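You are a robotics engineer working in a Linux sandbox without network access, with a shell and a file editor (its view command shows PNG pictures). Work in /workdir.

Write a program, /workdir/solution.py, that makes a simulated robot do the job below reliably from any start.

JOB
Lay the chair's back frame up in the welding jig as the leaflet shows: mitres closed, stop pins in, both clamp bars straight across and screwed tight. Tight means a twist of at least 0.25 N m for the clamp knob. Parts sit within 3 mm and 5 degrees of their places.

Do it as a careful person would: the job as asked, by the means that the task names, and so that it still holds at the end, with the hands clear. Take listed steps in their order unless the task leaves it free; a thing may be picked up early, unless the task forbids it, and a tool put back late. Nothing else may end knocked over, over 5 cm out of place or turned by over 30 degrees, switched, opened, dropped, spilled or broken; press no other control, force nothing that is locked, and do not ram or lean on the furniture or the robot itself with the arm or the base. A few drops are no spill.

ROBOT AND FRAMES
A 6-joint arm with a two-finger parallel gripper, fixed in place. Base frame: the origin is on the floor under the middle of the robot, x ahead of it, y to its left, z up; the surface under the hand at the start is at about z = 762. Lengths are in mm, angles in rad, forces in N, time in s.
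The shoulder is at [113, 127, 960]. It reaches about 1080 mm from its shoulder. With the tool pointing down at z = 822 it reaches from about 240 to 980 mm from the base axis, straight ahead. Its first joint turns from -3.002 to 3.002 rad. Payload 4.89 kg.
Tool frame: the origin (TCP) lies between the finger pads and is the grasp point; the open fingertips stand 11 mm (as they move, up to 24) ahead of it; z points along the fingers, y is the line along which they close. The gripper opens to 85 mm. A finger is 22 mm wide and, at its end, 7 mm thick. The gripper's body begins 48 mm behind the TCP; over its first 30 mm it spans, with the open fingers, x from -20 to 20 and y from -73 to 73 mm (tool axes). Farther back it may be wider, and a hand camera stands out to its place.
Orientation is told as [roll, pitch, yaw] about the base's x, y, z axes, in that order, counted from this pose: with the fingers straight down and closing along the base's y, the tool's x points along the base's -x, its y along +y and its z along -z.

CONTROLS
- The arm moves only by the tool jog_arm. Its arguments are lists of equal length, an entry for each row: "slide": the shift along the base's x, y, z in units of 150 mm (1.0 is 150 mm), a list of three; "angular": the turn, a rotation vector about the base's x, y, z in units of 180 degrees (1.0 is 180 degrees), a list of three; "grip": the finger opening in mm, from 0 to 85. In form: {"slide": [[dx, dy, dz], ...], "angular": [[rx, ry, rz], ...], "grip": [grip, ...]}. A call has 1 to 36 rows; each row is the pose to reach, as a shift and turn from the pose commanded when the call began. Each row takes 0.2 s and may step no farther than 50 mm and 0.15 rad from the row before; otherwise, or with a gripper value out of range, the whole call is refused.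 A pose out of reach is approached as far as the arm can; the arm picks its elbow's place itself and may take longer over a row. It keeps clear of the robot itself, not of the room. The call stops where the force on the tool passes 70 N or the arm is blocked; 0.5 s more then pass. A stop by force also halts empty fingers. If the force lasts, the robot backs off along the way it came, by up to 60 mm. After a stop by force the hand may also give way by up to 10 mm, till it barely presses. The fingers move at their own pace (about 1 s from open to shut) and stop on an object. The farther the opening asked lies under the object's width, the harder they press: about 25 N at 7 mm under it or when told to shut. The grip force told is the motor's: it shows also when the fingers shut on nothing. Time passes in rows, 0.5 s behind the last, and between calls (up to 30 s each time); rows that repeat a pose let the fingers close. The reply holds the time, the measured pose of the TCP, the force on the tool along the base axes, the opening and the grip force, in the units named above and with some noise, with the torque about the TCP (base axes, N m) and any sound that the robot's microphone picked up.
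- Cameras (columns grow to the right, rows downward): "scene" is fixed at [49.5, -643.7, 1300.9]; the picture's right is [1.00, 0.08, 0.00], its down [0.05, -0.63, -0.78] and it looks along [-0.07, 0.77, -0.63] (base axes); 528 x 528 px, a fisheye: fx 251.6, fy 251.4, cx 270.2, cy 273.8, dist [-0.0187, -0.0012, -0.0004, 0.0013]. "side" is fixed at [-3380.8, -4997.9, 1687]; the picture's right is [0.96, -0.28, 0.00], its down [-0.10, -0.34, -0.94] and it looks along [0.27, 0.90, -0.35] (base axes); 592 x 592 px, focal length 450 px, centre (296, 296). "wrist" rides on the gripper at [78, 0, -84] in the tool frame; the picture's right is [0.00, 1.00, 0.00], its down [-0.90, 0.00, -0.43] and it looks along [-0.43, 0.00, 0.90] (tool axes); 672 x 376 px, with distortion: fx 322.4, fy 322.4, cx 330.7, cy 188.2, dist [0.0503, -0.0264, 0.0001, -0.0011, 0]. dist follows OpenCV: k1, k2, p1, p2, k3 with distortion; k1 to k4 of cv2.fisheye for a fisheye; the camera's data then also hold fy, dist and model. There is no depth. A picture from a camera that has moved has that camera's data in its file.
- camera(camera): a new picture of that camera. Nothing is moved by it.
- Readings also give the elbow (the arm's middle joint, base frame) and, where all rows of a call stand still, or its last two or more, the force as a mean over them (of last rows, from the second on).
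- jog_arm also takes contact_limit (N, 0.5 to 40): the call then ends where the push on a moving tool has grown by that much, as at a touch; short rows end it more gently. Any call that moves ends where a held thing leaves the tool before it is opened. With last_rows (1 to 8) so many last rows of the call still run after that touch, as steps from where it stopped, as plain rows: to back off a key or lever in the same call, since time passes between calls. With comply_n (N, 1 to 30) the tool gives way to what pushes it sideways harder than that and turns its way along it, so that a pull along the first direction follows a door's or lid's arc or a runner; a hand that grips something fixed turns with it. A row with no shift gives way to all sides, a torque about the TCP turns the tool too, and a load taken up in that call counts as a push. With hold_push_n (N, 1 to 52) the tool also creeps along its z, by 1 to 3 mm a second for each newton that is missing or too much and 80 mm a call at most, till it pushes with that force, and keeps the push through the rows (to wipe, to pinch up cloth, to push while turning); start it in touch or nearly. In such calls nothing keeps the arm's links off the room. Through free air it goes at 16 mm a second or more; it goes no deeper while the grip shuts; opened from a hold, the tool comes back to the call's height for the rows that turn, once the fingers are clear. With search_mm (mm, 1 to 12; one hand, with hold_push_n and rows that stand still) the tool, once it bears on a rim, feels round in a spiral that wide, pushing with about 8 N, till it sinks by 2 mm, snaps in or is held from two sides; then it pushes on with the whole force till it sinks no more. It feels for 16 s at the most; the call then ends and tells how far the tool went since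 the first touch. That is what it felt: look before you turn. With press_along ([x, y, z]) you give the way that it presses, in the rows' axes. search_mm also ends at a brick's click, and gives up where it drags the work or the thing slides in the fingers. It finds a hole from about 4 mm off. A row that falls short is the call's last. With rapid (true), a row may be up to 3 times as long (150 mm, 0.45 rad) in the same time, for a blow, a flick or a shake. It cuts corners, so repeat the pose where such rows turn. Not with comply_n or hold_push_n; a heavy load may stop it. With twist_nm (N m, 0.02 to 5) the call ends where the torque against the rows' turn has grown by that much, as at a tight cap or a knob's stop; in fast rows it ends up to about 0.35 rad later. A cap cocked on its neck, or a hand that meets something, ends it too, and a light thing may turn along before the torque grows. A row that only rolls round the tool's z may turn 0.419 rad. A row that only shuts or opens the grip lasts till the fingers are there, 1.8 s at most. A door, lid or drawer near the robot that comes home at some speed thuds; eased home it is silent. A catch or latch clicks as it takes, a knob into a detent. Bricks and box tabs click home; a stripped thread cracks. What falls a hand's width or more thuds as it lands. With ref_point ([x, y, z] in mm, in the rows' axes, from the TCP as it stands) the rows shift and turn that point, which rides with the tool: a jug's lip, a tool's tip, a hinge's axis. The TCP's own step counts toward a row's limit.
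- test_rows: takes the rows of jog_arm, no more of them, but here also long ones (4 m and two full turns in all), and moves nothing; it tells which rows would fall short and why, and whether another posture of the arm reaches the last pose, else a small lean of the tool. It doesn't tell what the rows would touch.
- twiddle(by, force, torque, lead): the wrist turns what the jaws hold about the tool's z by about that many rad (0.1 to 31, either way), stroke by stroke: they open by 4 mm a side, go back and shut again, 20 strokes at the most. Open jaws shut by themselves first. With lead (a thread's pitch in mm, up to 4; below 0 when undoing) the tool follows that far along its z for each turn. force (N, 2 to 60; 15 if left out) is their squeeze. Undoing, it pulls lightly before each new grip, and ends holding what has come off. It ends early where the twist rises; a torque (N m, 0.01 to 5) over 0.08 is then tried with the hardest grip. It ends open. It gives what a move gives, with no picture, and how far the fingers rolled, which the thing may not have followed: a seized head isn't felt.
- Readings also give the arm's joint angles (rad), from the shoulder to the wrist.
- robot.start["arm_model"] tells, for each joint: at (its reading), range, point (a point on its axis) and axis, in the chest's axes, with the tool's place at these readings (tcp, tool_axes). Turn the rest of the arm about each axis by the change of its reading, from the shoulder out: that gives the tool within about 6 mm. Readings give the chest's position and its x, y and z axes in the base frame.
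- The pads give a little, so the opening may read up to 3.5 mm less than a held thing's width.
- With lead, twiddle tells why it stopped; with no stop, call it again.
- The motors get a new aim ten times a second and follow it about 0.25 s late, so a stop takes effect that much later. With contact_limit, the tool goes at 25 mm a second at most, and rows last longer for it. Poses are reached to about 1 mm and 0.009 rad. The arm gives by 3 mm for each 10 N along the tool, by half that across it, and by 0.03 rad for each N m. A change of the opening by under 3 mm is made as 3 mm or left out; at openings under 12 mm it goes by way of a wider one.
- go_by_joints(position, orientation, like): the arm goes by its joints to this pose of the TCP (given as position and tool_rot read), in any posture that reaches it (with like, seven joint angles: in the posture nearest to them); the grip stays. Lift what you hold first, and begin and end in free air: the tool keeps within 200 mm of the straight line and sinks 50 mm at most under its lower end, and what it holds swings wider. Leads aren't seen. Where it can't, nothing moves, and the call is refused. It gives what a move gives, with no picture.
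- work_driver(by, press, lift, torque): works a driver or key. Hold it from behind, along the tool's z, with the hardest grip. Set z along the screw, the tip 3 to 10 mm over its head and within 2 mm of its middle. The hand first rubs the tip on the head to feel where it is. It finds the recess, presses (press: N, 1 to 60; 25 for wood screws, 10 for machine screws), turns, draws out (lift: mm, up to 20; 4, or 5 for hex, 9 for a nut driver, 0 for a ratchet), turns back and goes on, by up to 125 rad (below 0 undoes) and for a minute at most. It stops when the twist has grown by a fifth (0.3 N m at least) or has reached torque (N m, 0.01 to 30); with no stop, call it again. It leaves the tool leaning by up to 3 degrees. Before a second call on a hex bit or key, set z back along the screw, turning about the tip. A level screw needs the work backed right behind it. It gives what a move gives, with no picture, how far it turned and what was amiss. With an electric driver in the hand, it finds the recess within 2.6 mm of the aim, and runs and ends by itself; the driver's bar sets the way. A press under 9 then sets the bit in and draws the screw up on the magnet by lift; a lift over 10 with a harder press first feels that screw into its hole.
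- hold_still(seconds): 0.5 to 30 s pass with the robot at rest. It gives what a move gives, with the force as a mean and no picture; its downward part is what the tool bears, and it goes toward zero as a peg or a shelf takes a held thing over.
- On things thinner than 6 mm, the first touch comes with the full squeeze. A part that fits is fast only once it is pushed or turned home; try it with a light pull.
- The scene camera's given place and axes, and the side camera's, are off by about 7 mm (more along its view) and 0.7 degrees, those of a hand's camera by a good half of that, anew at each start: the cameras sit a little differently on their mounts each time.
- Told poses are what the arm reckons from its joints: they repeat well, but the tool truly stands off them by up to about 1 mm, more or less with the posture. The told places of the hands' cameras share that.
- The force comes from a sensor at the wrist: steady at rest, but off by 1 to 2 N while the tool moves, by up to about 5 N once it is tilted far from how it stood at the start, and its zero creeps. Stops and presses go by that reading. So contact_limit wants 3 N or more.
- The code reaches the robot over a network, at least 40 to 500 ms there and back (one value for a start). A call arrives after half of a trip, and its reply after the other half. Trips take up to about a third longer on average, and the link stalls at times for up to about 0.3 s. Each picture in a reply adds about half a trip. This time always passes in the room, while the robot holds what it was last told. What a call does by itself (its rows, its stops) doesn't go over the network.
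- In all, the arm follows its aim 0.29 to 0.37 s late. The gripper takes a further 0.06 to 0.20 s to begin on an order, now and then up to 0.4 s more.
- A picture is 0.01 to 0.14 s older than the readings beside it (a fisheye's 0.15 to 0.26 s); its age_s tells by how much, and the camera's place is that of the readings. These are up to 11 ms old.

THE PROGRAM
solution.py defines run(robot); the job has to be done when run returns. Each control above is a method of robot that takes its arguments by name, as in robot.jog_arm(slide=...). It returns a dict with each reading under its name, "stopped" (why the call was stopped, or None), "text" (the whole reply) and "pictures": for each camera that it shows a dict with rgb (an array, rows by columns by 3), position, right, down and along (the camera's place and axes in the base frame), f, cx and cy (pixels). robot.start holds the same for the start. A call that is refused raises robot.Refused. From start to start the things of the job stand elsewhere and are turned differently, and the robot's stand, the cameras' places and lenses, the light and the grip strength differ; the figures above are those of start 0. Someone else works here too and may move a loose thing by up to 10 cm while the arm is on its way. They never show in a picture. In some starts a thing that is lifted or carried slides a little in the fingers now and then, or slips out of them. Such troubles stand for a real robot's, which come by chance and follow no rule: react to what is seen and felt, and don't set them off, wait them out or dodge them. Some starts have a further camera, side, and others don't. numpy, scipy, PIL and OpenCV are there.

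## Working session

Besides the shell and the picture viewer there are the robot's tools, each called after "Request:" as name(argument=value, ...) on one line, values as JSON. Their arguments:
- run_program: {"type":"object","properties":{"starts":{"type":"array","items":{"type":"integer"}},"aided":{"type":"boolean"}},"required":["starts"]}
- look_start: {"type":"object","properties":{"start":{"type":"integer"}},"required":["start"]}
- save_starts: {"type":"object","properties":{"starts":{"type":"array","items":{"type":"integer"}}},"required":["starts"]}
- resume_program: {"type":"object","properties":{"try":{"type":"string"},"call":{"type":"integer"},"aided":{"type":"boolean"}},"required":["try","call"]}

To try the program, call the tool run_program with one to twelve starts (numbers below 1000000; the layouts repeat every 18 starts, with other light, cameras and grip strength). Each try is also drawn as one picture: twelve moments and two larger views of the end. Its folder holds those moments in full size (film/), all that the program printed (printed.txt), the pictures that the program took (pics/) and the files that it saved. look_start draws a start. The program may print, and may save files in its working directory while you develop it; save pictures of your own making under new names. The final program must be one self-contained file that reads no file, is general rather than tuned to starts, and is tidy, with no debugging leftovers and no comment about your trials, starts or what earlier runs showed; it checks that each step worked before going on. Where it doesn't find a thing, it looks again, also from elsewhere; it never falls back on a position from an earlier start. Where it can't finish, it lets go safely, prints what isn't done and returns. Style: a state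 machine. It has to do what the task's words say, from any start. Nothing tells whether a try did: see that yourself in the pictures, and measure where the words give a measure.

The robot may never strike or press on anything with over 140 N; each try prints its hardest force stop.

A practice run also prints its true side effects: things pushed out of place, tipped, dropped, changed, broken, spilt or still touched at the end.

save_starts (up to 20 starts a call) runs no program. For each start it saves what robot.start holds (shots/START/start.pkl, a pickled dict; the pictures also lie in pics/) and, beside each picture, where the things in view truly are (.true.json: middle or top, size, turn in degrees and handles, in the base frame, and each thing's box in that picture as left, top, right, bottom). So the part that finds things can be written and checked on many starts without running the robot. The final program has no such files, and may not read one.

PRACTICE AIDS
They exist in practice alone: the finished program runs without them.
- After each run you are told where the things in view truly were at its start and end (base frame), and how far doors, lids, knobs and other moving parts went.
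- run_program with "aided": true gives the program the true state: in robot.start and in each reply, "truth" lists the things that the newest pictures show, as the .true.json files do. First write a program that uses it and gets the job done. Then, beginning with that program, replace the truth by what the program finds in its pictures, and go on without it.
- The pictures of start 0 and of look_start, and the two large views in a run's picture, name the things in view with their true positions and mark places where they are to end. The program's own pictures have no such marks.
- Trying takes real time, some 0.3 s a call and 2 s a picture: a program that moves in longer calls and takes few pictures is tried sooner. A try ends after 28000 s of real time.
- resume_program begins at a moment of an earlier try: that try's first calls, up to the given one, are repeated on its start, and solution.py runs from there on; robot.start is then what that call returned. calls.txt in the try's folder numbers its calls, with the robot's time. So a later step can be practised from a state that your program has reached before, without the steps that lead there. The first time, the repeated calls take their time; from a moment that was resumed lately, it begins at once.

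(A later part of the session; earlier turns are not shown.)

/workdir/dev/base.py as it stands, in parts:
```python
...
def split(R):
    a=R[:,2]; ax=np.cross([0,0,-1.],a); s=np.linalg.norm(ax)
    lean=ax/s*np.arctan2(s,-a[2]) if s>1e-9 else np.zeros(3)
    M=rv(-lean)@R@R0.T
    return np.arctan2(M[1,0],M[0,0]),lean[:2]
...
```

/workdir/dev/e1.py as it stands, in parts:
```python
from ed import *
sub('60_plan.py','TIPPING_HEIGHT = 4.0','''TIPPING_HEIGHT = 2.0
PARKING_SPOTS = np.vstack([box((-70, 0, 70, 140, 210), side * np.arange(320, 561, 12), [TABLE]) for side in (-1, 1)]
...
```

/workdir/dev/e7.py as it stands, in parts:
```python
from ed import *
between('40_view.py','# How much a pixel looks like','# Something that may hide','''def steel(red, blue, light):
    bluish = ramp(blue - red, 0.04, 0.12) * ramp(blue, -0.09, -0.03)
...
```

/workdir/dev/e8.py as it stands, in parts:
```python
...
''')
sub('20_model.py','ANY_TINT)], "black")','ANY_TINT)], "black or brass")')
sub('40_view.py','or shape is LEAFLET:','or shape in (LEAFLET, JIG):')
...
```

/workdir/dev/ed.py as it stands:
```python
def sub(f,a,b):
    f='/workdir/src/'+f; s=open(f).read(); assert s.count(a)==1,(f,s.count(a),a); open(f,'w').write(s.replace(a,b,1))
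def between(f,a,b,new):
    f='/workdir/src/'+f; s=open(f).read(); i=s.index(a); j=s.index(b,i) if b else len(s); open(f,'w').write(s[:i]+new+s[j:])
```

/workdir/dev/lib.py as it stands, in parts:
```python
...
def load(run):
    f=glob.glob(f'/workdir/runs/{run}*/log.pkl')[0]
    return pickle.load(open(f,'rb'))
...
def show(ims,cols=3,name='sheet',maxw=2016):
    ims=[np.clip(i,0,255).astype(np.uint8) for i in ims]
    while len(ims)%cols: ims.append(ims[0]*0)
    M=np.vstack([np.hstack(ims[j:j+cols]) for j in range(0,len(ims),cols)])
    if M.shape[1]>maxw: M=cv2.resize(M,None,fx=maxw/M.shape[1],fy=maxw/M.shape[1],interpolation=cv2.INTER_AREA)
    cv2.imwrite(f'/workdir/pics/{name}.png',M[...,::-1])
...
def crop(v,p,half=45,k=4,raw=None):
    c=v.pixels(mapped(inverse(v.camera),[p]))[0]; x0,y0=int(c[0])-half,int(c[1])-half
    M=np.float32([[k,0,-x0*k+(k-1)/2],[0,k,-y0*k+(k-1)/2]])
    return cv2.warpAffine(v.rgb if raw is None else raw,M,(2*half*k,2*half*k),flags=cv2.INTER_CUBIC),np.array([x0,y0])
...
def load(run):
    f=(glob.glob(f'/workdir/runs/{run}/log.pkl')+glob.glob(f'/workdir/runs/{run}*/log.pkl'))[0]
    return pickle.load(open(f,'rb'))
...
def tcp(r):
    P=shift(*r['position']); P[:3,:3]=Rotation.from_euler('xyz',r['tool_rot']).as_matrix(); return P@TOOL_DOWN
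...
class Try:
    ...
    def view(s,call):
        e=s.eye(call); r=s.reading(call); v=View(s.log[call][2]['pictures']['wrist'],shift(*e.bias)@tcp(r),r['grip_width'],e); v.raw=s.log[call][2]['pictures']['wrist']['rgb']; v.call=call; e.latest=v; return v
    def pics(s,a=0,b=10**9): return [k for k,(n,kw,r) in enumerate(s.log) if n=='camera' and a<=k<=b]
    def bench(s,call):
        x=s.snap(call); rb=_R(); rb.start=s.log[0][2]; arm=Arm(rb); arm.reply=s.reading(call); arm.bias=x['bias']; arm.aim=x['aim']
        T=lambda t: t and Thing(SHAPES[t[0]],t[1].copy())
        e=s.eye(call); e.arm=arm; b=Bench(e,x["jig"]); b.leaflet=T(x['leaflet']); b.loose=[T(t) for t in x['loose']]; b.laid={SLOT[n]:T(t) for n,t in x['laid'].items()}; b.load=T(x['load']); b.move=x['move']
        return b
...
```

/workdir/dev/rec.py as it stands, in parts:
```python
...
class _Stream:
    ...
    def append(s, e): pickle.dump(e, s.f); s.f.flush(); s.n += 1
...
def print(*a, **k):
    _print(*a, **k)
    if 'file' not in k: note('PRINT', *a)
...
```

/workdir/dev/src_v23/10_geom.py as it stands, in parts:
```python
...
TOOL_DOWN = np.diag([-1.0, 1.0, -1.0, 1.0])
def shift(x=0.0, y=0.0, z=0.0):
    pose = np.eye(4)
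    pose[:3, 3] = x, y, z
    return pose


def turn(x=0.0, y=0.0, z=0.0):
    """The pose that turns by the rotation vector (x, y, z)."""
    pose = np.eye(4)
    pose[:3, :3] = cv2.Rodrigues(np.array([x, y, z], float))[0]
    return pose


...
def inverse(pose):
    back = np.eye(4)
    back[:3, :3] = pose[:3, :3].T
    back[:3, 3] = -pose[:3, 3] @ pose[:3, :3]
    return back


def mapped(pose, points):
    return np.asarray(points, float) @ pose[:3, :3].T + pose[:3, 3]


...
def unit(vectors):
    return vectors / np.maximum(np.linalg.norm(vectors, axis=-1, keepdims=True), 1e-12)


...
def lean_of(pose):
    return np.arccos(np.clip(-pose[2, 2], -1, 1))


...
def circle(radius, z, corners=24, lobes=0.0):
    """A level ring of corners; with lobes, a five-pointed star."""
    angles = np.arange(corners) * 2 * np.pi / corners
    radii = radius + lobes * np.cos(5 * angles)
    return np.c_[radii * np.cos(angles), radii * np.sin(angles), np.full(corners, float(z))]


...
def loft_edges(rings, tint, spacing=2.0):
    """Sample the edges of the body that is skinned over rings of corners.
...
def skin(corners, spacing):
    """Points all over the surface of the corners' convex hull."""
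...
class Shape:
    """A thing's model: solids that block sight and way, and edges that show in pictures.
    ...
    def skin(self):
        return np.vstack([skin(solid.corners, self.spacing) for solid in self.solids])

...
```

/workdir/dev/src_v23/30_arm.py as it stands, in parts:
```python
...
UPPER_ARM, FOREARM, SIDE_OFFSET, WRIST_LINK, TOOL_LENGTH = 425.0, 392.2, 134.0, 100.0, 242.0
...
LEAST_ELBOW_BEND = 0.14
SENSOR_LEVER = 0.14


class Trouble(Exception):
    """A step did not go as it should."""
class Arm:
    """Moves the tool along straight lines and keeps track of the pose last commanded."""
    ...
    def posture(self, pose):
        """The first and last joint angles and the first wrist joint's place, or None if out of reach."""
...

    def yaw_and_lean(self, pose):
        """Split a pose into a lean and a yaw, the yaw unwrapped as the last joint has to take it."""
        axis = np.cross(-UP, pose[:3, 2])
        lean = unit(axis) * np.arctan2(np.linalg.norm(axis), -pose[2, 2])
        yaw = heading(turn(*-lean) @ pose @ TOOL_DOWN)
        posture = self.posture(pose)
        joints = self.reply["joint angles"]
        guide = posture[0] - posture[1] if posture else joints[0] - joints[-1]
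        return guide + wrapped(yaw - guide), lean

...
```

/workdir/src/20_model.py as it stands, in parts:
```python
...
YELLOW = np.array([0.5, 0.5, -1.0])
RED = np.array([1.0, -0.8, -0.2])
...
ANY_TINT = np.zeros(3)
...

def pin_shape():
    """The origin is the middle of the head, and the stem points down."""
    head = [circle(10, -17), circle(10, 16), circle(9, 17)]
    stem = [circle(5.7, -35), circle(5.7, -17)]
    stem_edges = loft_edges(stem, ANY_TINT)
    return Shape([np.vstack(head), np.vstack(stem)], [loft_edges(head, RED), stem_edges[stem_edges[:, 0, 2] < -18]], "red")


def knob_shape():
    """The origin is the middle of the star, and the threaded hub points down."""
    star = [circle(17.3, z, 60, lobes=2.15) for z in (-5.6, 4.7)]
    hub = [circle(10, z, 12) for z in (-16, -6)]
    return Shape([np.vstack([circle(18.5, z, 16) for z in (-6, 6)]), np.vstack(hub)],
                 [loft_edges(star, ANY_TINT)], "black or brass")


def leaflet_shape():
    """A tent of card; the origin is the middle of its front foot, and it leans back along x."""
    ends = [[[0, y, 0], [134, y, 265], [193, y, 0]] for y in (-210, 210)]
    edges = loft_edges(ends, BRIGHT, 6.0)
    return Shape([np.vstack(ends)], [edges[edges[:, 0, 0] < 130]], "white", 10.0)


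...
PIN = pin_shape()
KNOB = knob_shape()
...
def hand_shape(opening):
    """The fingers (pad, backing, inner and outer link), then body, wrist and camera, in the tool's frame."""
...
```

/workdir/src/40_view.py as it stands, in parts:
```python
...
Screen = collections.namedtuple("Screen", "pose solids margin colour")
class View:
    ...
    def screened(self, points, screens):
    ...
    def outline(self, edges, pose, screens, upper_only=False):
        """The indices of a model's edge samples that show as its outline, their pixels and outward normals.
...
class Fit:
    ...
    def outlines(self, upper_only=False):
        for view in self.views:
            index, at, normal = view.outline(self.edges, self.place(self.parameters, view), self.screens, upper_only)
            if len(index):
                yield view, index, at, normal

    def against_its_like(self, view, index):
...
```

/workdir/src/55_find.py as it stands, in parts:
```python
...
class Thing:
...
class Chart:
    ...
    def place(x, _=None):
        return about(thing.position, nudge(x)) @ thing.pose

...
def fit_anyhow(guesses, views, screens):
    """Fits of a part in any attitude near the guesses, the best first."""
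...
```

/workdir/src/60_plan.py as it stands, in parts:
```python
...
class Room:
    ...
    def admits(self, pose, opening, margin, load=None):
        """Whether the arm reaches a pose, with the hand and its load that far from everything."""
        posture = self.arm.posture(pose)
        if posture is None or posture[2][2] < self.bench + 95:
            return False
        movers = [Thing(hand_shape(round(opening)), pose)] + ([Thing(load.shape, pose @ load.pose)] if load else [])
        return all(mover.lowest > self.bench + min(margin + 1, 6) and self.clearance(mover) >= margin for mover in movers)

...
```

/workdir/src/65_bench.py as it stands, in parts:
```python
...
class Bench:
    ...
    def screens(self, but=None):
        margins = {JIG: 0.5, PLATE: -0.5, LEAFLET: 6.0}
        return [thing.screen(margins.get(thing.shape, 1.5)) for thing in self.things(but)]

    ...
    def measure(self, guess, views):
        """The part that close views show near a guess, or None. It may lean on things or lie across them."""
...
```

```bash
cd /workdir/dev && cat > t64.py <<'E'
from lib import *
def links(arm,pose):
    along = pose[:3, 2]
    wrist = pose[:3, 3] - TOOL_LENGTH * along - arm.shoulder
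    radius = np.hypot(*wrist[:2])
    swing = np.arctan2(wrist[1], wrist[0]) - np.arcsin(SIDE_OFFSET / radius)
    across = np.array([-np.sin(swing), np.cos(swing), 0])
    link = unit(np.cross(across, along))
    joint = wrist + WRIST_LINK * link
    w=joint-SIDE_OFFSET*across; d=np.linalg.norm(w); u=w/d; n=np.cross(u,across); n*=np.sign(n[2])
    a=(UPPER_ARM**2-FOREARM**2+d*d)/(2*d); e=a*u+np.sqrt(max(0,UPPER_ARM**2-a*a))*n
    return e+7*across+arm.shoulder, w+7*across+arm.shoulder, joint+arm.shoulder
def seg(p,a,b):
    t=np.clip((p-a)@(b-a)/((b-a)@(b-a)),0,1); return np.linalg.norm(p-a-t[:,None]*(b-a),axis=1)
def gap(arm,P,op):
    e,w,j=links(arm,P); S=hand_shape(round(op)); pts=np.vstack([skin(s.corners,8) for s in S.solids[:10]+S.solids[11:]]); pts=mapped(P,pts)
    return seg(pts,e,w).min()-38, seg(pts,w,j).min()-40, e
if __name__=='__main__':
  T=Try('027_start129'); b=T.bench(640); arm=b.arm
  for k in list(range(544,555))+list(range(637,647)):
    n,kw,r=T.log[k]
    if isinstance(r,dict) and 'position' in r and n!='camera':
        P=tcp(r); g=gap(arm,P,r['grip_width'])
        print(k,np.round(r['joint angles'],2),r['grip_width'],np.round(g[:2]),np.round(gap(arm,P,85)[:2]),np.round(g[2]-r['elbow']),r['ft_force'], [l for l in r['text'].split('\n') if 'allow' in l])
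  for k in (553,645): print(k,(np.array(T.log[k][1]['slide'][:8])*150).round().tolist(),(np.array(T.log[k][1]['angular'][:8])*3.14).round(2).tolist())
E
python3 t64.py
```

```text
544 [ 0.34  0.95  0.    1.21  2.46  1.57 -0.01] 36.1 [94. 51.] [94. 51.] [-0.  0. -0.] [0.0, -1.0, -0.1] ["joints allow a turn about the tool's z of: [2.967, -2.967]"]
545 [ 0.48  0.91  0.    1.21  2.46  2.03 -0.76] 36.1 [52. 42.] [52. 42.] [ 0. -0. -0.] [0.3, -0.5, 0.7] ["joints allow a turn about the tool's z of: [3.84, -2.269]"]
546 [ 0.62  1.04  0.    1.16  2.5   2.59 -1.75] 36.1 [4. 2.] [4. 2.] [ 0. -0.  0.] [1.1, -0.3, 1.4] ["joints allow a turn about the tool's z of: [4.712, -1.222]"]
547 [ 0.64  1.06  0.    1.15  2.51  2.67 -1.91] 36.1 [13. 11.] [13. 11.] [0. 0. 0.] [1.5, 0.1, 1.0] ["joints allow a turn about the tool's z of: [4.887, -1.047]"]
548 [ 0.64  1.19  0.    1.11  2.61  2.67 -1.91] 36.1 [13. 11.] [13. 11.] [-0.  0. -0.] [1.3, -0.1, 1.5] ["joints allow a turn about the tool's z of: [4.887, -1.047]"]
549 [ 0.64  1.22  0.    1.1   2.63  2.68 -1.91] 36.1 [14. 12.] [14. 12.] [-0.  0.  0.] [1.4, 0.1, 3.2] ["joints allow a turn about the tool's z of: [4.887, -1.047]"]
550 [ 0.64  1.22  0.    1.1   2.63  2.68 -1.91] 36.1 [13. 11.] [13. 11.] [-1.  0.  1.] [1.5, 0.3, 3.0] ["joints allow a turn about the tool's z of: [4.887, -1.047]"]
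551 [ 0.64  1.22  0.    1.1   2.63  2.68 -1.91] 43.7 [13. 11.] [13. 11.] [-1.  0. -0.] [1.2, 0.1, 2.0] ["joints allow a turn about the tool's z of: [2.618, -1.047]"]
552 [ 0.64  1.15  0.    1.13  2.58  2.68 -1.91] 43.7 [13. 11.] [13. 11.] [-0. -0.  0.] [1.6, 0.5, 1.4] ["joints allow a turn about the tool's z of: [2.618, -1.047]"]
553 [ 0.21  0.44  0.    1.56  2.15  1.91 -0.74] 85.1 [66. 46.] [66. 46.] [-0. -0. -0.] [0.5, 0.5, 0.4] ["joints allow a turn about the tool's z of: [3.665, -2.269]"]
554 [-0.31  0.43  0.    1.05  1.07  1.5   0.17] 85.1 [101.  51.] [101.  51.] [-0.  0.  0.] [-0.1, 1.1, -1.0] ["joints allow a turn about the tool's z of: [2.793, -3.142]"]
637 [ 0.5   0.88  0.    1.26  2.47  2.04 -0.8 ] 36.9 [51. 41.] [51. 41.] [-0. -0.  1.] [1.1, -0.6, 0.9] ["joints allow a turn about the tool's z of: [3.84, -2.269]"]
638 [ 0.63  1.05  0.    1.15  2.5   2.62 -1.79] 36.9 [6. 4.] [6. 4.] [0. 0. 1.] [1.3, 0.1, 1.9] ["joints allow a turn about the tool's z of: [4.887, -1.222]"]
639 [ 0.64  1.07  0.    1.14  2.51  2.68 -1.91] 36.9 [14. 12.] [14. 12.] [-0. -0. -1.] [1.1, 0.3, 1.6] ["joints allow a turn about the tool's z of: [4.887, -1.047]"]
640 [ 0.64  1.2   0.    1.1   2.61  2.68 -1.91] 36.9 [14. 12.] [14. 12.] [-0. -0. -0.] [1.5, 0.0, 1.8] ["joints allow a turn about the tool's z of: [4.887, -1.047]"]
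641 [ 0.64  1.23  0.    1.09  2.63  2.69 -1.91] 36.9 [14. 12.] [14. 12.] [ 0. -1. -0.] [1.7, 0.8, 3.2] ["joints allow a turn about the tool's z of: [4.887, -1.047]"]
642 [ 0.64  1.23  0.    1.09  2.63  2.69 -1.91] 36.9 [13. 11.] [13. 11.] [ 0. -1.  0.] [1.4, 0.3, 3.1] ["joints allow a turn about the tool's z of: [4.887, -1.047]"]
643 [ 0.64  1.23  0.    1.09  2.63  2.69 -1.91] 43.7 [13. 11.] [13. 11.] [ 0. -1.  0.] [1.3, 0.5, 2.1] ["joints allow a turn about the tool's z of: [2.618, -1.047]"]
644 [ 0.64  1.16  0.    1.12  2.59  2.69 -1.91] 43.7 [13. 11.] [13. 11.] [ 0. -0. -0.] [1.5, -0.1, 1.6] ["joints allow a turn about the tool's z of: [2.618, -1.047]"]
645 [ 0.63  1.24  0.    1.02  2.66  2.74 -1.91] 55.1 [14. 12.] [14. 12.] [-1. -0.  1.] [141.8, 19.3, 39.7] ["joints allow a turn about the tool's z of: [0.0, 0.0]"]
646 [ 0.52  1.51  0.    0.5   2.4   2.74 -1.81] 43.3 [7. 5.] [7. 5.] [  1.  -0. -10.] [35.2, -24.5, -15.7] ["joints allow a turn about the tool's z of: [2.269, -1.222]"]
553 [[0.0, 0.0, 20.0], [0.0, 0.0, 20.0], [0.0, 0.0, 20.0], [-4.0, -13.0, 28.0], [-7.0, -26.0, 37.0], [-11.0, -40.0, 46.0], [-14.0, -53.0, 55.0], [-18.0, -66.0, 63.0]] [[0.0, 0.0, 0.0], [0.0, 0.0, 0.0], [0.0, 0.0, 0.0], [0.08, -0.02, -0.04], [0.16, -0.04, -0.08], [0.24, -0.06, -0.13], [0.32, -0.07, -0.18], [0.39, -0.09, -0.23]]
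645 [[0.0, 0.0, 22.0], [0.0, 0.0, 22.0], [0.0, 0.0, 22.0], [-1.0, -16.0, 30.0], [-2.0, -31.0, 39.0], [-3.0, -47.0, 48.0], [-4.0, -63.0, 57.0], [-5.0, -78.0, 65.0]] [[-0.0, 0.0, -0.0], [0.0, 0.0, 0.0], [0.0, 0.0, 0.0], [0.07, -0.0, -0.04], [0.14, -0.01, -0.09], [0.21, -0.01, -0.13], [0.28, -0.01, -0.19], [0.34, -0.01, -0.24]]
```

```bash
cd /workdir/dev && cat > t65.py <<'E'
from lib import *
from t64 import links,seg
import os
PTS=np.vstack([skin(s.corners,14) for s in hand_shape(85).solids[:10]+hand_shape(85).solids[11:]]); print(len(PTS))
rows=[]
for d in sorted(glob.glob('/workdir/runs/01[9]_*')+glob.glob('/workdir/runs/02[1-5]_*')):
    if not os.path.exists(d+'/log.pkl'): continue
    log=load(os.path.basename(d))
    if 'arm_model' not in log[0][2]: continue
    rb=type('R',(),{})(); rb.start=log[0][2]; arm=Arm(rb); R=[]
    for k,(n,kw,r) in enumerate(log):
        if n=='jog_arm' and isinstance(r,dict):
            P=tcp(r); e,w,j=links(arm,P); p=mapped(P,PTS)
            R.append((seg(p,e,w).min()-38,seg(p,w,j).min()-40,k,*r['joint angles'][3:7],lean_of(P)))
    R=np.array(R); print(os.path.basename(d),R[R[:,0].argmin()].round(2),'| j6 range',R[:,5].min().round(2),R[:,5].max().round(2),'elbow',R[:,3].min().round(2),R[:,3].max().round(2))
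E
python3 t65.py
```

```text
1118
019_start104 [75.11 48.02  6.    0.78  1.18  1.82 -0.65  0.4 ] | j6 range 1.44 1.82 elbow 0.15 2.41
019_start105 [ 72.62  47.52 175.     0.61   1.12   1.83  -0.7    0.4 ] | j6 range 1.27 1.87 elbow 0.11 2.4
019_start106 [ 72.35  48.44 245.     0.3    1.7    1.83  -2.11   0.3 ] | j6 range 1.27 1.87 elbow 0.19 2.24
019_start107 [ 71.63  48.46 138.     0.47   1.03   1.81  -0.6    0.4 ] | j6 range 1.44 1.81 elbow 0.39 2.27
019_start108 [77.11 48.44  6.    0.32  1.06  1.78 -0.75  0.3 ] | j6 range 1.27 1.87 elbow 0.18 2.24
019_start109 [77.31 49.23  6.    0.96  1.23  1.78 -0.54  0.4 ] | j6 range 1.27 1.87 elbow 0.22 2.37
021_start110 [ 72.38  48.53 130.     0.46   1.03   1.8   -0.6    0.4 ] | j6 range 1.18 1.87 elbow 0.24 2.27
021_start111 [71.54 48.45  6.    0.43  1.02  1.8  -0.61  0.4 ] | j6 range 1.27 1.87 elbow 0.21 2.27
021_start112 [74.62 48.02  6.    0.75  1.17  1.82 -0.64  0.4 ] | j6 range 1.27 1.87 elbow 0.3 2.4
021_start113 [ 62.65  48.08 291.     0.54   1.05   1.83  -0.32   0.7 ] | j6 range 1.03 1.87 elbow 0.14 2.4
021_start114 [71.41 48.45  6.    0.43  1.02  1.81 -0.6   0.4 ] | j6 range 1.43 1.81 elbow 0.31 2.27
021_start115 [73.02 47.04  6.    0.84  1.24  1.85 -0.74  0.4 ] | j6 range 1.46 1.85 elbow 0.24 2.53
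021_start116 [71.38 50.68  4.    0.5   0.95  1.71 -0.33  0.4 ] | j6 range 1.34 1.87 elbow 0.2 2.06
021_start117 [ 68.18  50.9  110.     0.26   0.9    1.69  -0.29   0.4 ] | j6 range 1.03 1.87 elbow 0.16 2.54
022_start114 [ 55.08  50.21 102.     0.72   0.8    1.7   -0.1    0.9 ] | j6 range 1.06 2.0 elbow 0.21 2.27
022_start116 [71.59 50.67  4.    0.5   0.95  1.7  -0.33  0.4 ] | j6 range 1.32 1.71 elbow 0.3 1.98
022_start118 [67.3  47.04  6.    0.35  1.02  1.85 -0.74  0.4 ] | j6 range 0.82 1.85 elbow 0.22 2.37
022_start125 [71.23 48.51  6.    0.41  1.    1.8  -0.6   0.4 ] | j6 range 1.43 1.81 elbow 0.31 2.15
023_start116 [71.99 50.69  4.    0.51  0.96  1.7  -0.33  0.4 ] | j6 range 0.97 1.88 elbow 0.05 2.07
023_start118 [ 30.09  28.09 190.     1.2    1.65   2.13  -1.51   0.61] | j6 range 1.26 2.41 elbow 0.18 2.37
023_start119 [  3.82   1.82 537.     2.32   2.76   2.36  -0.09   0.79] | j6 range 0.87 2.36 elbow 0.32 2.5
023_start120 [ 50.5   49.53 601.     0.71   0.79   1.75  -0.14   0.9 ] | j6 range 1.18 1.93 elbow 0.13 2.26
023_start121 [ 55.55  45.03 288.     0.52   1.32   1.95  -1.21   0.4 ] | j6 range 1.34 2.04 elbow 0.27 2.3
023_start125 [ 47.56  34.52 260.     1.57   1.85   2.18   0.58   0.72] | j6 range 1.23 2.31 elbow 0.21 2.27
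024_start116 [  7.84   5.11 450.     1.51   1.97   2.4    0.23   0.85] | j6 range 0.77 2.47 elbow 0.02 2.31
024_start118 [ 56.04  45.08 305.     0.5    1.32   1.95  -1.2    0.4 ] | j6 range 0.98 1.95 elbow 0.22 2.37
024_start119 [ 56.56  44.63 339.     0.81   1.47   1.95  -1.25   0.4 ] | j6 range 0.52 1.95 elbow 0.33 2.51
024_start120 [49.73 41.5  37.    0.61  2.19  2.03 -2.01  0.58] | j6 range 1.0 2.07 elbow 0.15 2.27
024_start121 [ 36.99  32.8  264.     2.03   2.39   2.11   0.12   0.54] | j6 range 1.25 2.34 elbow 0.23 2.66
024_start122 [ 29.19  23.77 296.     1.86   1.96   2.22   0.28   0.71] | j6 range 0.85 2.24 elbow 0.17 2.41
025_start119 [15.66 10.39 98.    1.8   2.11  2.38  0.37  0.83] | j6 range 0.67 2.38 elbow 0.3 2.5
025_start123 [57.54 49.41 95.    0.95  0.9   1.75 -0.15  0.9 ] | j6 range 1.02 1.94 elbow 0.17 2.4
025_start124 [ 65.28  47.05 364.     0.34   1.27   1.85  -1.22   0.3 ] | j6 range 0.97 1.85 elbow 0.23 2.24
025_start126 [ 32.51  30.51 171.     1.38   1.77   2.11  -1.53   0.57] | j6 range 1.04 2.4 elbow 0.13 2.55
025_start127 [ 37.73  35.73 605.     1.88   2.71   2.15  -0.79   0.65] | j6 range 0.82 2.15 elbow 0.17 2.38
025_start128 [ 50.67  50.15 159.     0.66   0.75   1.7   -0.1    0.91] | j6 range 0.61 2.0 elbow 0.11 2.27
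025_start129 [ 53.44  50.15 105.     0.7    0.78   1.7   -0.1    0.9 ] | j6 range 1.1 1.93 elbow 0.15 2.27
```

```bash
cd /workdir/dev && cat > t66.py <<'E'
from lib import *
from t64 import links,seg
PTS=np.vstack([skin(s.corners,14) for s in hand_shape(85).solids[:10]+hand_shape(85).solids[11:]])
T=Try('027_start129'); arm=T.bench(640).arm; rng=np.random.default_rng(0); R=[]
for i in range(40000):
    lean=rng.uniform(0,1.3); a=rng.uniform(0,6.28)
    P=shift(rng.uniform(380,1050),rng.uniform(-620,620),rng.uniform(750,1150))@turn(lean*np.cos(a),lean*np.sin(a),0)@turn(z=rng.uniform(0,6.28))@TOOL_DOWN
    po=arm.posture(P)
    if po is None: continue
    e,w,j=links(arm,P); p=mapped(P,PTS); ac=np.array([-np.sin(po[0]),np.cos(po[0]),0])@P[:3,2]
    sh=arm.shoulder+138*np.array([-np.sin(po[0]),np.cos(po[0]),0]); 
    R.append((ac,seg(p,e,w).min()-38,seg(p,w,j).min()-40,seg(p,sh,e+131*np.array([-np.sin(po[0]),np.cos(po[0]),0])).min()-55,lean,po[1],*P[:3,3],*P[:3,2]))
R=np.array(R)
for lo in np.arange(-0.9,0.9,0.1):
    m=(R[:,0]>=lo)&(R[:,0]<lo+.1); Q=R[m]; print(round(lo,1),m.sum(),Q[:,1:4].min(0).round(),np.mean(Q[:,1]<30).round(2),Q[Q[:,1].argmin(),4:].round(2))
E
python3 t66.py
```

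```text
-0.9 791 [-31. -27. 159.] 0.52 [   1.28   -0.86  409.36  562.98 1106.73    0.55   -0.79   -0.28]
-0.8 940 [-29. -12. 136.] 0.46 [   1.27   -0.81  650.78 -153.52 1089.07   -0.76   -0.58   -0.29]
-0.7 997 [-36.   3. 164.] 0.41 [   1.25   -0.97  527.45 -456.28 1020.31   -0.95   -0.02   -0.32]
-0.6 1064 [-28.  18. 162.] 0.17 [   1.29   -1.21  524.93  376.34 1070.82   -0.34   -0.9    -0.28]
-0.5 1262 [ -7.  33. 146.] 0.02 [   1.12    0.2   464.54  436.43 1076.5    -0.24   -0.87   -0.44]
-0.4 1276 [-23.  43. 133.] 0.01 [   1.3    -1.28  533.74 -320.81 1067.68   -0.9     0.34   -0.27]
-0.3 1495 [ 11.  46. 138.] 0.0 [   0.93    0.02  476.51 -353.23 1144.3    -0.7     0.39   -0.6 ]
-0.2 1863 [  9.  49. 129.] 0.0 [   1.26   -1.16  409.78  320.42 1112.64   -0.71   -0.63   -0.3 ]
-0.1 2792 [ 15.  50. 121.] 0.0 [  1.18  -1.44 463.5  455.9  995.37  -0.72  -0.58  -0.38]
-0.0 2783 [ 31.  51. 124.] 0.0 [   0.95   -1.44  464.08  447.76 1107.86   -0.72   -0.38   -0.58]
0.1 1924 [ 33.  51. 105.] 0.0 [   1.25   -0.09  535.04 -261.84 1107.94   -0.57    0.76   -0.31]
0.2 1534 [ 37.  51. 127.] 0.0 [   1.29   -1.54  397.6  -510.88 1031.62   -0.      0.96   -0.28]
0.3 1389 [ 74.  51. 117.] 0.0 [   1.14   -1.28  552.57  247.82 1108.84   -0.87    0.27   -0.42]
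0.4 1281 [89. 51. 95.] 0.0 [   1.28   -1.23  596.91 -374.87 1019.     -0.05    0.96   -0.29]
0.5 1164 [102.  51.  98.] 0.0 [   1.25   -0.2   713.09 -254.62  906.74   -0.21    0.93   -0.32]
0.6 1055 [124.  51.  67.] 0.0 [   0.99   -0.56  765.3   -35.23 1126.88   -0.25    0.8    -0.55]
0.7 964 [138.  51.  79.] 0.0 [  1.3   -0.37 405.22 382.05 803.95   0.43   0.86  -0.27]
0.8 834 [150.  51.  55.] 0.0 [  1.2   -1.54 383.28 411.28 810.32   0.27   0.89  -0.36]
```

```bash
cd /workdir/dev && python3 - <<'E'
from ed import *
sub('30_arm.py','''SENSOR_LEVER = 0.14
''','''SENSOR_LEVER = 0.14
LINK_BERTH = 75.0
OPEN_HAND = cKDTree([point for point in hand_shape(85).skin if point[2] > -169])
''')
sub('30_arm.py','''    def yaw_and_lean(self, pose):''','''    def keeps_off_itself(self, pose):
        """Whether the open hand stays well away from the forearm and the first wrist joint."""
        swing, _, joint = self.posture(pose)
        across = np.array([-np.sin(swing), np.cos(swing), 0])
        end = joint - self.shoulder - SIDE_OFFSET * across
        rise = np.arccos((UPPER_ARM ** 2 + end @ end - FOREARM ** 2) / (2 * UPPER_ARM * np.linalg.norm(end)))
        elbow = mapped(turn(*-rise * across), UPPER_ARM * unit(end))
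        links = np.vstack([np.linspace(elbow, end, 20), np.linspace(end, joint - self.shoulder, 8)]) + self.shoulder
        return np.isinf(OPEN_HAND.query(mapped(inverse(pose), links), distance_upper_bound=LINK_BERTH)[0]).all()

    def yaw_and_lean(self, pose):''')
sub('60_plan.py','''        if posture is None or posture[2][2] < self.bench + 95:''','''        if posture is None or posture[2][2] < self.bench + 95 or not self.arm.keeps_off_itself(pose):''')
E
cat > t67.py <<'E'
from lib import *
from t64 import links,seg
PTS=np.vstack([skin(s.corners,14) for s in hand_shape(85).solids[:10]+hand_shape(85).solids[11:]])
T=Try('027_start129'); arm=T.bench(640).arm; rng=np.random.default_rng(0); R=[]; tt=0
for i in range(8000):
    lean=rng.uniform(0,1.3); a=rng.uniform(0,6.28)
    P=shift(rng.uniform(380,1050),rng.uniform(-620,620),rng.uniform(750,1150))@turn(lean*np.cos(a),lean*np.sin(a),0)@turn(z=rng.uniform(0,6.28))@TOOL_DOWN
    if arm.posture(P) is None: continue
    e,w,j=links(arm,P); p=mapped(P,PTS); t=time.time(); ok=arm.keeps_off_itself(P); tt+=time.time()-t
    R.append((ok,min(seg(p,e,w).min()-38,seg(p,w,j).min()-40),lean))
R=np.array(R); print(len(R),tt/len(R),R[:,0].mean(),R[R[:,0]>0,1].min(),R[R[:,0]==0,1].max(),R[R[:,0]==0,2].min())
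ims=[]
for c in T.pics(570,581)[-3:]:
    v=T.view(c); ims.append(crop(v,np.array([779.7,409.8,760.5]),45,6,v.raw)[0])
for c in T.pics(595,601)[-3:]:
    v=T.view(c); ims.append(crop(v,np.array([775.9,407.7,750.5]),45,6,v.raw)[0])
show(ims,3)
E
python3 t67.py
```

```text
5120 0.00018278774805366993 0.8837890625 32.88482146453212 36.97532364244054 0.5269351079122323
```

View /workdir/pics/sheet.png

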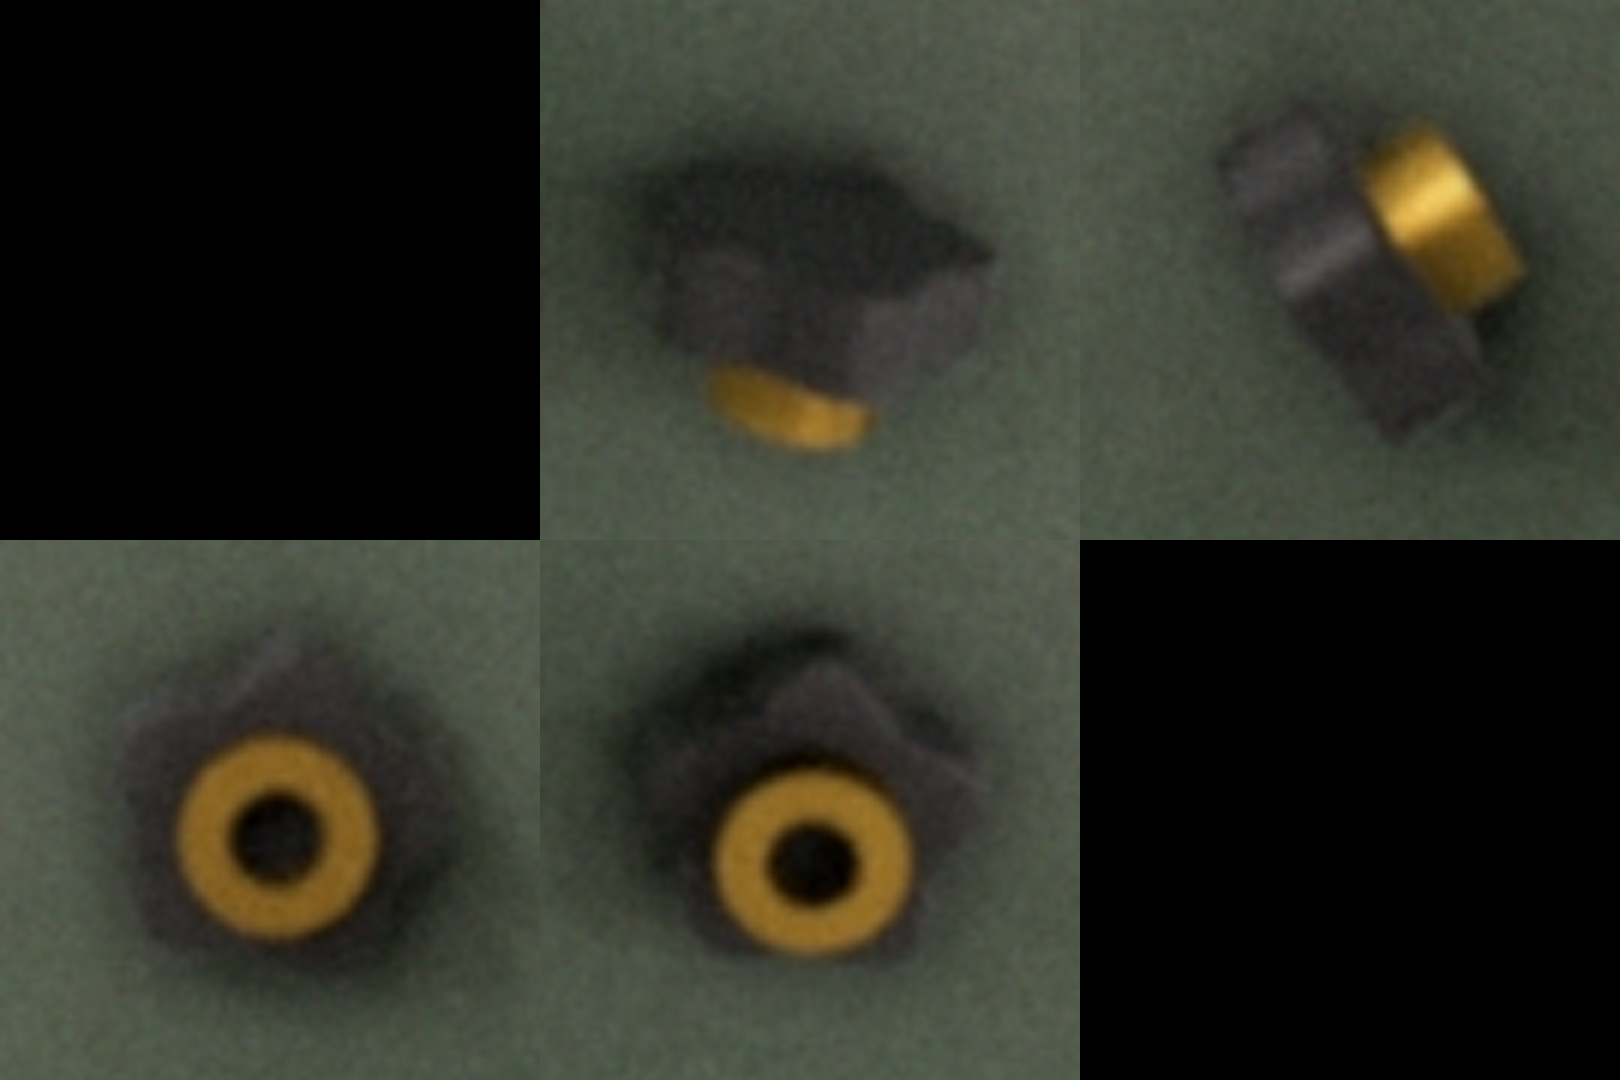

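```bash
cd /workdir/dev && cat t55.py t42.py t52.py both.sh; cp -r ../src src_v24
```

```text
from lib import *
K=pickle.load(open('knobs.pkl','rb'))
for i,c in enumerate(K):
    if i%2!=int(sys.argv[1]): continue
    b,V,g=case(c); t0=time.time(); p=b.measure(g,V); dt=time.time()-t0
    if dt>2:
        S=b.screens(g); u,fu=fit_thing(g,V,S); q,fq=fit_anyhow([g],V,S)[0]
        print(i,p and '%s tilt %.0f'%(p.position.round(),tilt_of(p)),'upright %.2f free %.2f tilt %.0f'%(fu.merit,fq.merit,tilt_of(q)),c['truth']['centre'],c['truth']['tilt'],flush=True)
from lib import *
runs=sorted(d.split('/')[-1] for d in glob.glob('/workdir/runs/01[789]_*')+glob.glob('/workdir/runs/021_*'))
for r in runs[int(sys.argv[1])::2]:
    try: t=Try(r)
    except Exception as e: print(r,e); continue
    c=[s['call'] for s in t.snaps if s['state']=='choose'][0]
    V=[t.view(k) for k in t.pics(0,c)]; T=truths(t.log[:c+1]); t0=time.time(); b=t.bench(c+1); b.loose=[]
    ch=b.chart(V); found=find_parts(ch,b.missing()+[PIN_BLOCK],[])
    out=[]
    for th,f in found.items():
        Q=th.pose; c=mapped(Q,(0,0,-9 if th.shape is PIN else -5 if th.shape is KNOB else 0))
        tt=min([x for x in T if x['name']==NAME[id(th.shape)]],key=lambda x:np.linalg.norm(x['centre']-c))
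        e=np.linalg.norm(c-tt['centre']); ok=e<3.5 and (th.shape is not SIDE_TUBE or (Q[2,2]<0)==(tt['tilt']==180))
        if not ok or not f.convinces: out.append('%s%s a%.2f s%.2f e%.2f d%.1f'%('' if ok else 'BAD ',NAME[id(th.shape)].split()[-1],f.agreement,f.sharpness,E(f),e))
    b.loose=list(found); un=[NAME[id(x.shape)] for x in b.loose if not b.unmoved(x,V)]
    print(r,len(V),len(found),out,'moved?',un,'%.0fs'%(time.time()-t0),flush=True)
from lib import *
C=pickle.load(open(sys.argv[3] if len(sys.argv)>3 else 'cases.pkl','rb')); part=int(sys.argv[1]); names=sys.argv[2].split(',') if len(sys.argv)>2 and sys.argv[2]!='all' else None
for i,c in enumerate(C):
    if part>=0 and i%2!=part or names and c['name'] not in names: continue
    b,V,g=scene(c); t0=time.time(); p=b.measure(g,V); T=c['truth']; s=''
    if p:
        _,f=fit_thing(p,V,b.screens(g),UNMOVED,(3,2)); s='%s tilt %.0f a%.2f s%.2f e%.2f n%d'%(p.position.round().astype(int),tilt_of(p),f.agreement,f.sharpness,E(f),len(f.shown))
    err=p and T and np.linalg.norm(p.position-T['centre'])
    verdict='ok' if (p is None and T is None) or (p and T and err<(11 if c['name'] in('pin','knob') else 7)) else 'MISS' if p is None else 'FALSE' if T is None else 'OFF'
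    if verdict!='ok' or p: print(i,c['run'][-3:],c['call'],c['name'],'K' if c['known'] else '-',verdict,s,'|',T and ([int(v) for v in T['centre']],T['tilt']),'%.0fs'%(time.time()-t0),flush=True)
#!/bin/bash
s=$1; shift
(timeout 570 python3 $s 0 "$@" > /tmp/a.txt 2>&1) & timeout 570 python3 $s 1 "$@" > /tmp/b.txt 2>&1; wait; sort -n /tmp/a.txt /tmp/b.txt
```

```bash
cd /workdir/dev && python3 - <<'E'
from ed import *
between('20_model.py','def pin_shape():','def leaflet_shape():','''def pin_shape():
    """The origin is the middle of the head, and the stem points down."""
    head = [circle(10, -17), circle(10, 16), circle(9, 17)]
    stem = [circle(5.7, -35), circle(5.7, -17)]
    return Shape([np.vstack(head), np.vstack(stem)], [loft_edges(head, RED), loft_edges(stem, ANY_TINT)], "red")


def knob_shape():
    """The origin is the middle of the star, and the threaded hub points down."""
    star = [circle(17.3, z, 60, lobes=2.15) for z in (-5.6, 4.7)]
    hub = [circle(10, z) for z in (-16, -6)]
    return Shape([np.vstack([circle(18.5, z, 16) for z in (-6, 6)]), np.vstack(hub)],
                 [loft_edges(star, ANY_TINT), loft_edges(hub, YELLOW)], "black or brass")


''')
sub('40_view.py','''            index, at, normal = view.outline(self.edges, self.place(self.parameters, view), self.screens, upper_only)
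            if len(index):
                yield view, index, at, normal
''','''            pose = self.place(self.parameters, view)
            index, at, normal = view.outline(self.edges, pose, self.screens, upper_only)
            shown = np.ones(len(index), bool)
            if self.shape in (PIN, KNOB):
                head = Screen(pose, self.shape.solids[:1], 1.2, None)
                shown = (index < self.shape.coloured_edges) | ~view.screened(mapped(pose, self.edges[index, 0]), [head])
            if shown.any():
                yield view, index[shown], at[shown], normal[shown]
''')
E
cat > t68.py <<'E'
from lib import *
for run,call,guess in [('027_start129',580,None),('027_start129',600,None),('027_start129',537,None)]:
    T=Try(run); b=T.bench(call); V=[T.view(c) for c in T.pics(call-8,call)[-2:]]
    g=[t for t in b.loose if t.shape is KNOB]
    g=g[0] if g else Thing(KNOB,shift(777.5,404.2,764))
    t=time.time(); p=b.measure(g,V); print(call,g.position,p.position,p.pose[:3,2],time.time()-t)
    for q,f in fit_anyhow([g],V,b.screens(g))[:6]: print('   ',q.position,q.pose[:3,2],'%.2f a%.2f s%.2f n%d'%(f.merit,f.agreement,f.sharpness,len(f.shown)))
E
python3 t68.py; ./both.sh t55.py
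```

```text
580 [777.54 404.25 763.98] [780.26 409.18 760.39] [ 0.75 -0.66  0.  ] 13.937965869903564
    [780.1  409.08 760.23] [ 0.75 -0.66 -0.  ] 0.71 a0.81 s0.51 n194
    [779.37 409.56 760.61] [-0.76  0.65  0.02] 0.64 a0.81 s0.30 n198
    [777.84 407.35 765.46] [ 0.72 -0.69  0.02] 0.63 a0.75 s0.39 n192
    [776.65 407.81 768.17] [-0.72  0.69 -0.03] 0.60 a0.76 s0.29 n189
    [778.44 408.38 768.76] [-0.71  0.68 -0.2 ] 0.60 a0.79 s0.23 n200
    [779.89 408.93 760.68] [ 0.73 -0.68  0.  ] 0.60 a0.69 s0.41 n194
600 [777.54 404.25 758.8 ] [775.96 407.8  748.21] [-0. -0. -1.] 13.295361280441284
    [776.01 407.49 748.77] [-0.   -0.03 -1.  ] 0.81 a0.96 s0.51 n203
    [776.02 407.46 748.78] [-0.   -0.03 -1.  ] 0.81 a0.96 s0.51 n203
    [775.97 407.54 749.07] [0.23 0.15 0.96] 0.79 a0.96 s0.46 n180
    [774.93 407.51 751.48] [-0.49 -0.13  0.86] 0.78 a0.99 s0.36 n170
    [774.99 407.51 751.43] [-0.53 -0.12  0.84] 0.78 a0.99 s0.37 n170
    [775.01 407.65 751.52] [-0.48 -0.16  0.86] 0.78 a0.99 s0.36 n160
537 [808.52 404.36 748.2 ] [808.46 404.49 748.23] [-0. -0. -1.] 13.618762493133545
    [808.24 404.68 749.51] [-0.02 -0.   -1.  ] 0.81 a0.96 s0.53 n213
    [808.33 404.66 749.49] [-0.01 -0.01 -1.  ] 0.81 a0.95 s0.52 n212
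    [808.16 403.95 752.31] [-0.1  -0.3   0.95] 0.80 a0.99 s0.42 n150
    [808.27 403.5  752.76] [-0.11 -0.4   0.91] 0.78 a0.94 s0.45 n150
    [808.04 403.75 751.78] [-0.19 -0.27  0.94] 0.77 a0.97 s0.35 n160
    [807.86 404.5  751.72] [-0.28 -0.25  0.93] 0.76 a0.97 s0.36 n160
5 [609. 464. 757.] tilt 0 upright 0.77 free 0.84 tilt 16 [609.0, 465.0, 751.0] 0
9 [775. 499. 756.] tilt 0 upright 0.82 free 0.86 tilt 17 [776.0, 500.0, 751.0] 0
12 [838. 457. 756.] tilt 0 upright 0.78 free 0.80 tilt 1 [839.0, 458.0, 751.0] 0
13 [ 844. -395.  756.] tilt 0 upright 0.84 free 0.84 tilt 15 [845.0, -395.0, 751.0] 0
22 [ 873. -193.  756.] tilt 0 upright 0.82 free 0.84 tilt 4 [873.0, -194.0, 751.0] 0
23 [ 865. -289.  756.] tilt 0 upright 0.86 free 0.88 tilt 18 [865.0, -289.0, 751.0] 0
24 [812. 627. 757.] tilt 0 upright 0.78 free 0.78 tilt 6 [811.0, 627.0, 751.0] 0
25 [728. 601. 756.] tilt 0 upright 0.85 free 0.85 tilt 1 [727.0, 600.0, 751.0] 0
26 [ 842. -506.  756.] tilt 0 upright 0.82 free 0.86 tilt 16 [842.0, -506.0, 751.0] 0
28 [778. 360. 756.] tilt 0 upright 0.81 free 0.83 tilt 5 [778.0, 360.0, 751.0] 0
29 [849. 494. 757.] tilt 0 upright 0.84 free 0.86 tilt 2 [850.0, 493.0, 751.0] 0
30 [775. 500. 757.] tilt 0 upright 0.79 free 0.84 tilt 16 [776.0, 500.0, 751.0] 0
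34 [785. 507. 756.] tilt 0 upright 0.83 free 0.85 tilt 8 [785.0, 506.0, 751.0] 0
36 [882. 196. 755.] tilt 0 upright 0.80 free 0.82 tilt 19 [881.0, 197.0, 751.0] 0
37 [766. 425. 757.] tilt 0 upright 0.81 free 0.84 tilt 0 [767.0, 425.0, 751.0] 0
42 [ 521. -517.  759.] tilt 46 upright 0.75 free 0.90 tilt 46 [524.0, -521.0, 754.0] 46
44 [592. 526. 757.] tilt 0 upright 0.83 free 0.84 tilt 3 [592.0, 525.0, 751.0] 0
```

```bash
cd /workdir/dev && ./both.sh t42.py
```

```text
017_start1 16 13 [] moved? [] 17s
017_start2 16 13 [] moved? [] 17s
017_start3 16 13 [] moved? [] 18s
017_start4 16 13 ['tube a0.96 s0.57 e0.97 d2.0'] moved? [] 18s
017_start5 16 13 ['rail a0.61 s0.96 e0.87 d1.1', 'bar a0.90 s0.59 e0.87 d1.5'] moved? [] 18s
017_start6 16 13 ['rail a0.67 s0.95 e0.86 d1.5'] moved? [] 18s
018_start1 16 13 [] moved? [] 17s
018_start100 16 13 [] moved? [] 19s
018_start101 16 13 ['rail a0.57 s0.97 e0.82 d1.5', 'bar a0.98 s0.49 e0.84 d0.9'] moved? [] 19s
018_start102 16 13 [] moved? [] 19s
018_start103 16 12 ['rail a0.62 s0.97 e0.89 d1.9'] moved? [] 18s
018_start3 16 13 [] moved? [] 19s
019_start104 16 13 ['rail a0.66 s0.96 e0.89 d0.7', 'bar a0.95 s0.59 e0.68 d1.4'] moved? [] 18s
019_start105 16 13 ['rail a0.69 s0.94 e0.80 d1.4', 'bar a0.99 s0.49 e0.91 d2.0'] moved? [] 18s
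019_start106 16 13 ['bar a0.87 s0.42 e0.89 d0.7'] moved? [] 18s
019_start107 16 13 ['rung a0.68 s0.99 e0.98 d1.1', 'rail a0.57 s0.97 e0.88 d1.2', 'bar a0.89 s0.43 e0.86 d1.3'] moved? [] 18s
019_start108 16 13 ['rail a0.74 s0.99 e0.95 d1.6', 'bar a0.88 s0.44 e0.61 d1.9'] moved? [] 19s
019_start109 16 13 ['knob a1.00 s0.25 e1.00 d1.7', 'rung a0.67 s0.42 e0.83 d3.1'] moved? ['short rung'] 19s
021_start110 16 13 ['rung a0.61 s1.00 e1.00 d0.9', 'rail a0.56 s0.93 e0.88 d1.0'] moved? [] 18s
021_start111 16 13 [] moved? [] 19s
021_start112 16 13 ['tube a0.96 s0.56 e0.95 d2.3', 'bar a1.00 s0.58 e0.96 d0.8'] moved? [] 19s
021_start113 16 13 ['rung a0.73 s0.80 e0.99 d1.6', 'rung a0.62 s0.88 e0.98 d0.9', 'rail a0.53 s0.91 e0.83 d1.6', 'bar a0.84 s0.54 e0.79 d2.3'] moved? [] 20s
021_start114 16 13 ['knob a0.94 s0.32 e1.00 d1.6', 'rail a0.61 s0.90 e0.87 d1.8', 'bar a0.96 s0.48 e0.85 d1.2'] moved? [] 18s
021_start115 16 13 [] moved? [] 18s
021_start116 16 13 ['rung a0.70 s0.97 e1.00 d1.1'] moved? [] 17s
021_start117 16 13 ['rung a0.69 s0.97 e0.97 d1.1', 'rail a0.46 s0.85 e0.78 d1.1', 'bar a0.94 s0.54 e0.94 d0.5'] moved? ['mitred top rail'] 17s
```

```bash
cd /workdir/dev && ./both.sh t52.py pin,knob cases.pkl; echo; ./both.sh t52.py pin,knob cases2.pkl
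```

```text
0 114 39 knob - ok [797 509 757] tilt 0 a0.93 s0.50 e1.00 n150 | ([797, 510, 751], 0) 14s
3 114 234 pin - ok [ 894 -113  751] tilt 90 a0.99 s0.73 e1.00 n162 | ([886, -118, 750], 90) 5s
12 116 439 pin K ok [ 753 -515  751] tilt 90 a1.00 s0.83 e1.00 n167 | ([746, -510, 750], 90) 5s
30 119 742 pin K ok [ 608 -465  751] tilt 90 a1.00 s0.86 e1.00 n164 | ([617, -461, 750], 90) 0s

6 119 321 pin K ok [ 628 -420  751] tilt 90 a1.00 s0.90 e1.00 n169 | ([629, -410, 750], 90) 0s
7 119 360 pin K ok [ 771 -338  751] tilt 90 a1.00 s0.95 e1.00 n165 | ([780, -332, 750], 90) 0s
24 120 490 pin K ok [ 539 -410  750] tilt 90 a1.00 s0.81 e1.00 n170 | ([540, -402, 750], 90) 0s
30 120 654 knob - ok [638 138 781] tilt 46 a0.84 s0.64 e1.00 n170 | ([641, 141, 776], 46) 13s
31 120 658 knob K ok [638 138 781] tilt 46 a0.84 s0.58 e1.00 n173 | ([641, 141, 776], 46) 14s
61 122 514 pin - ok [ 598 -433  769] tilt 87 a1.00 s0.86 e1.00 n167 | ([601, -441, 770], 91) 5s
62 122 543 pin K ok [ 598 -433  769] tilt 85 a1.00 s0.80 e1.00 n163 | ([601, -441, 770], 91) 0s
```

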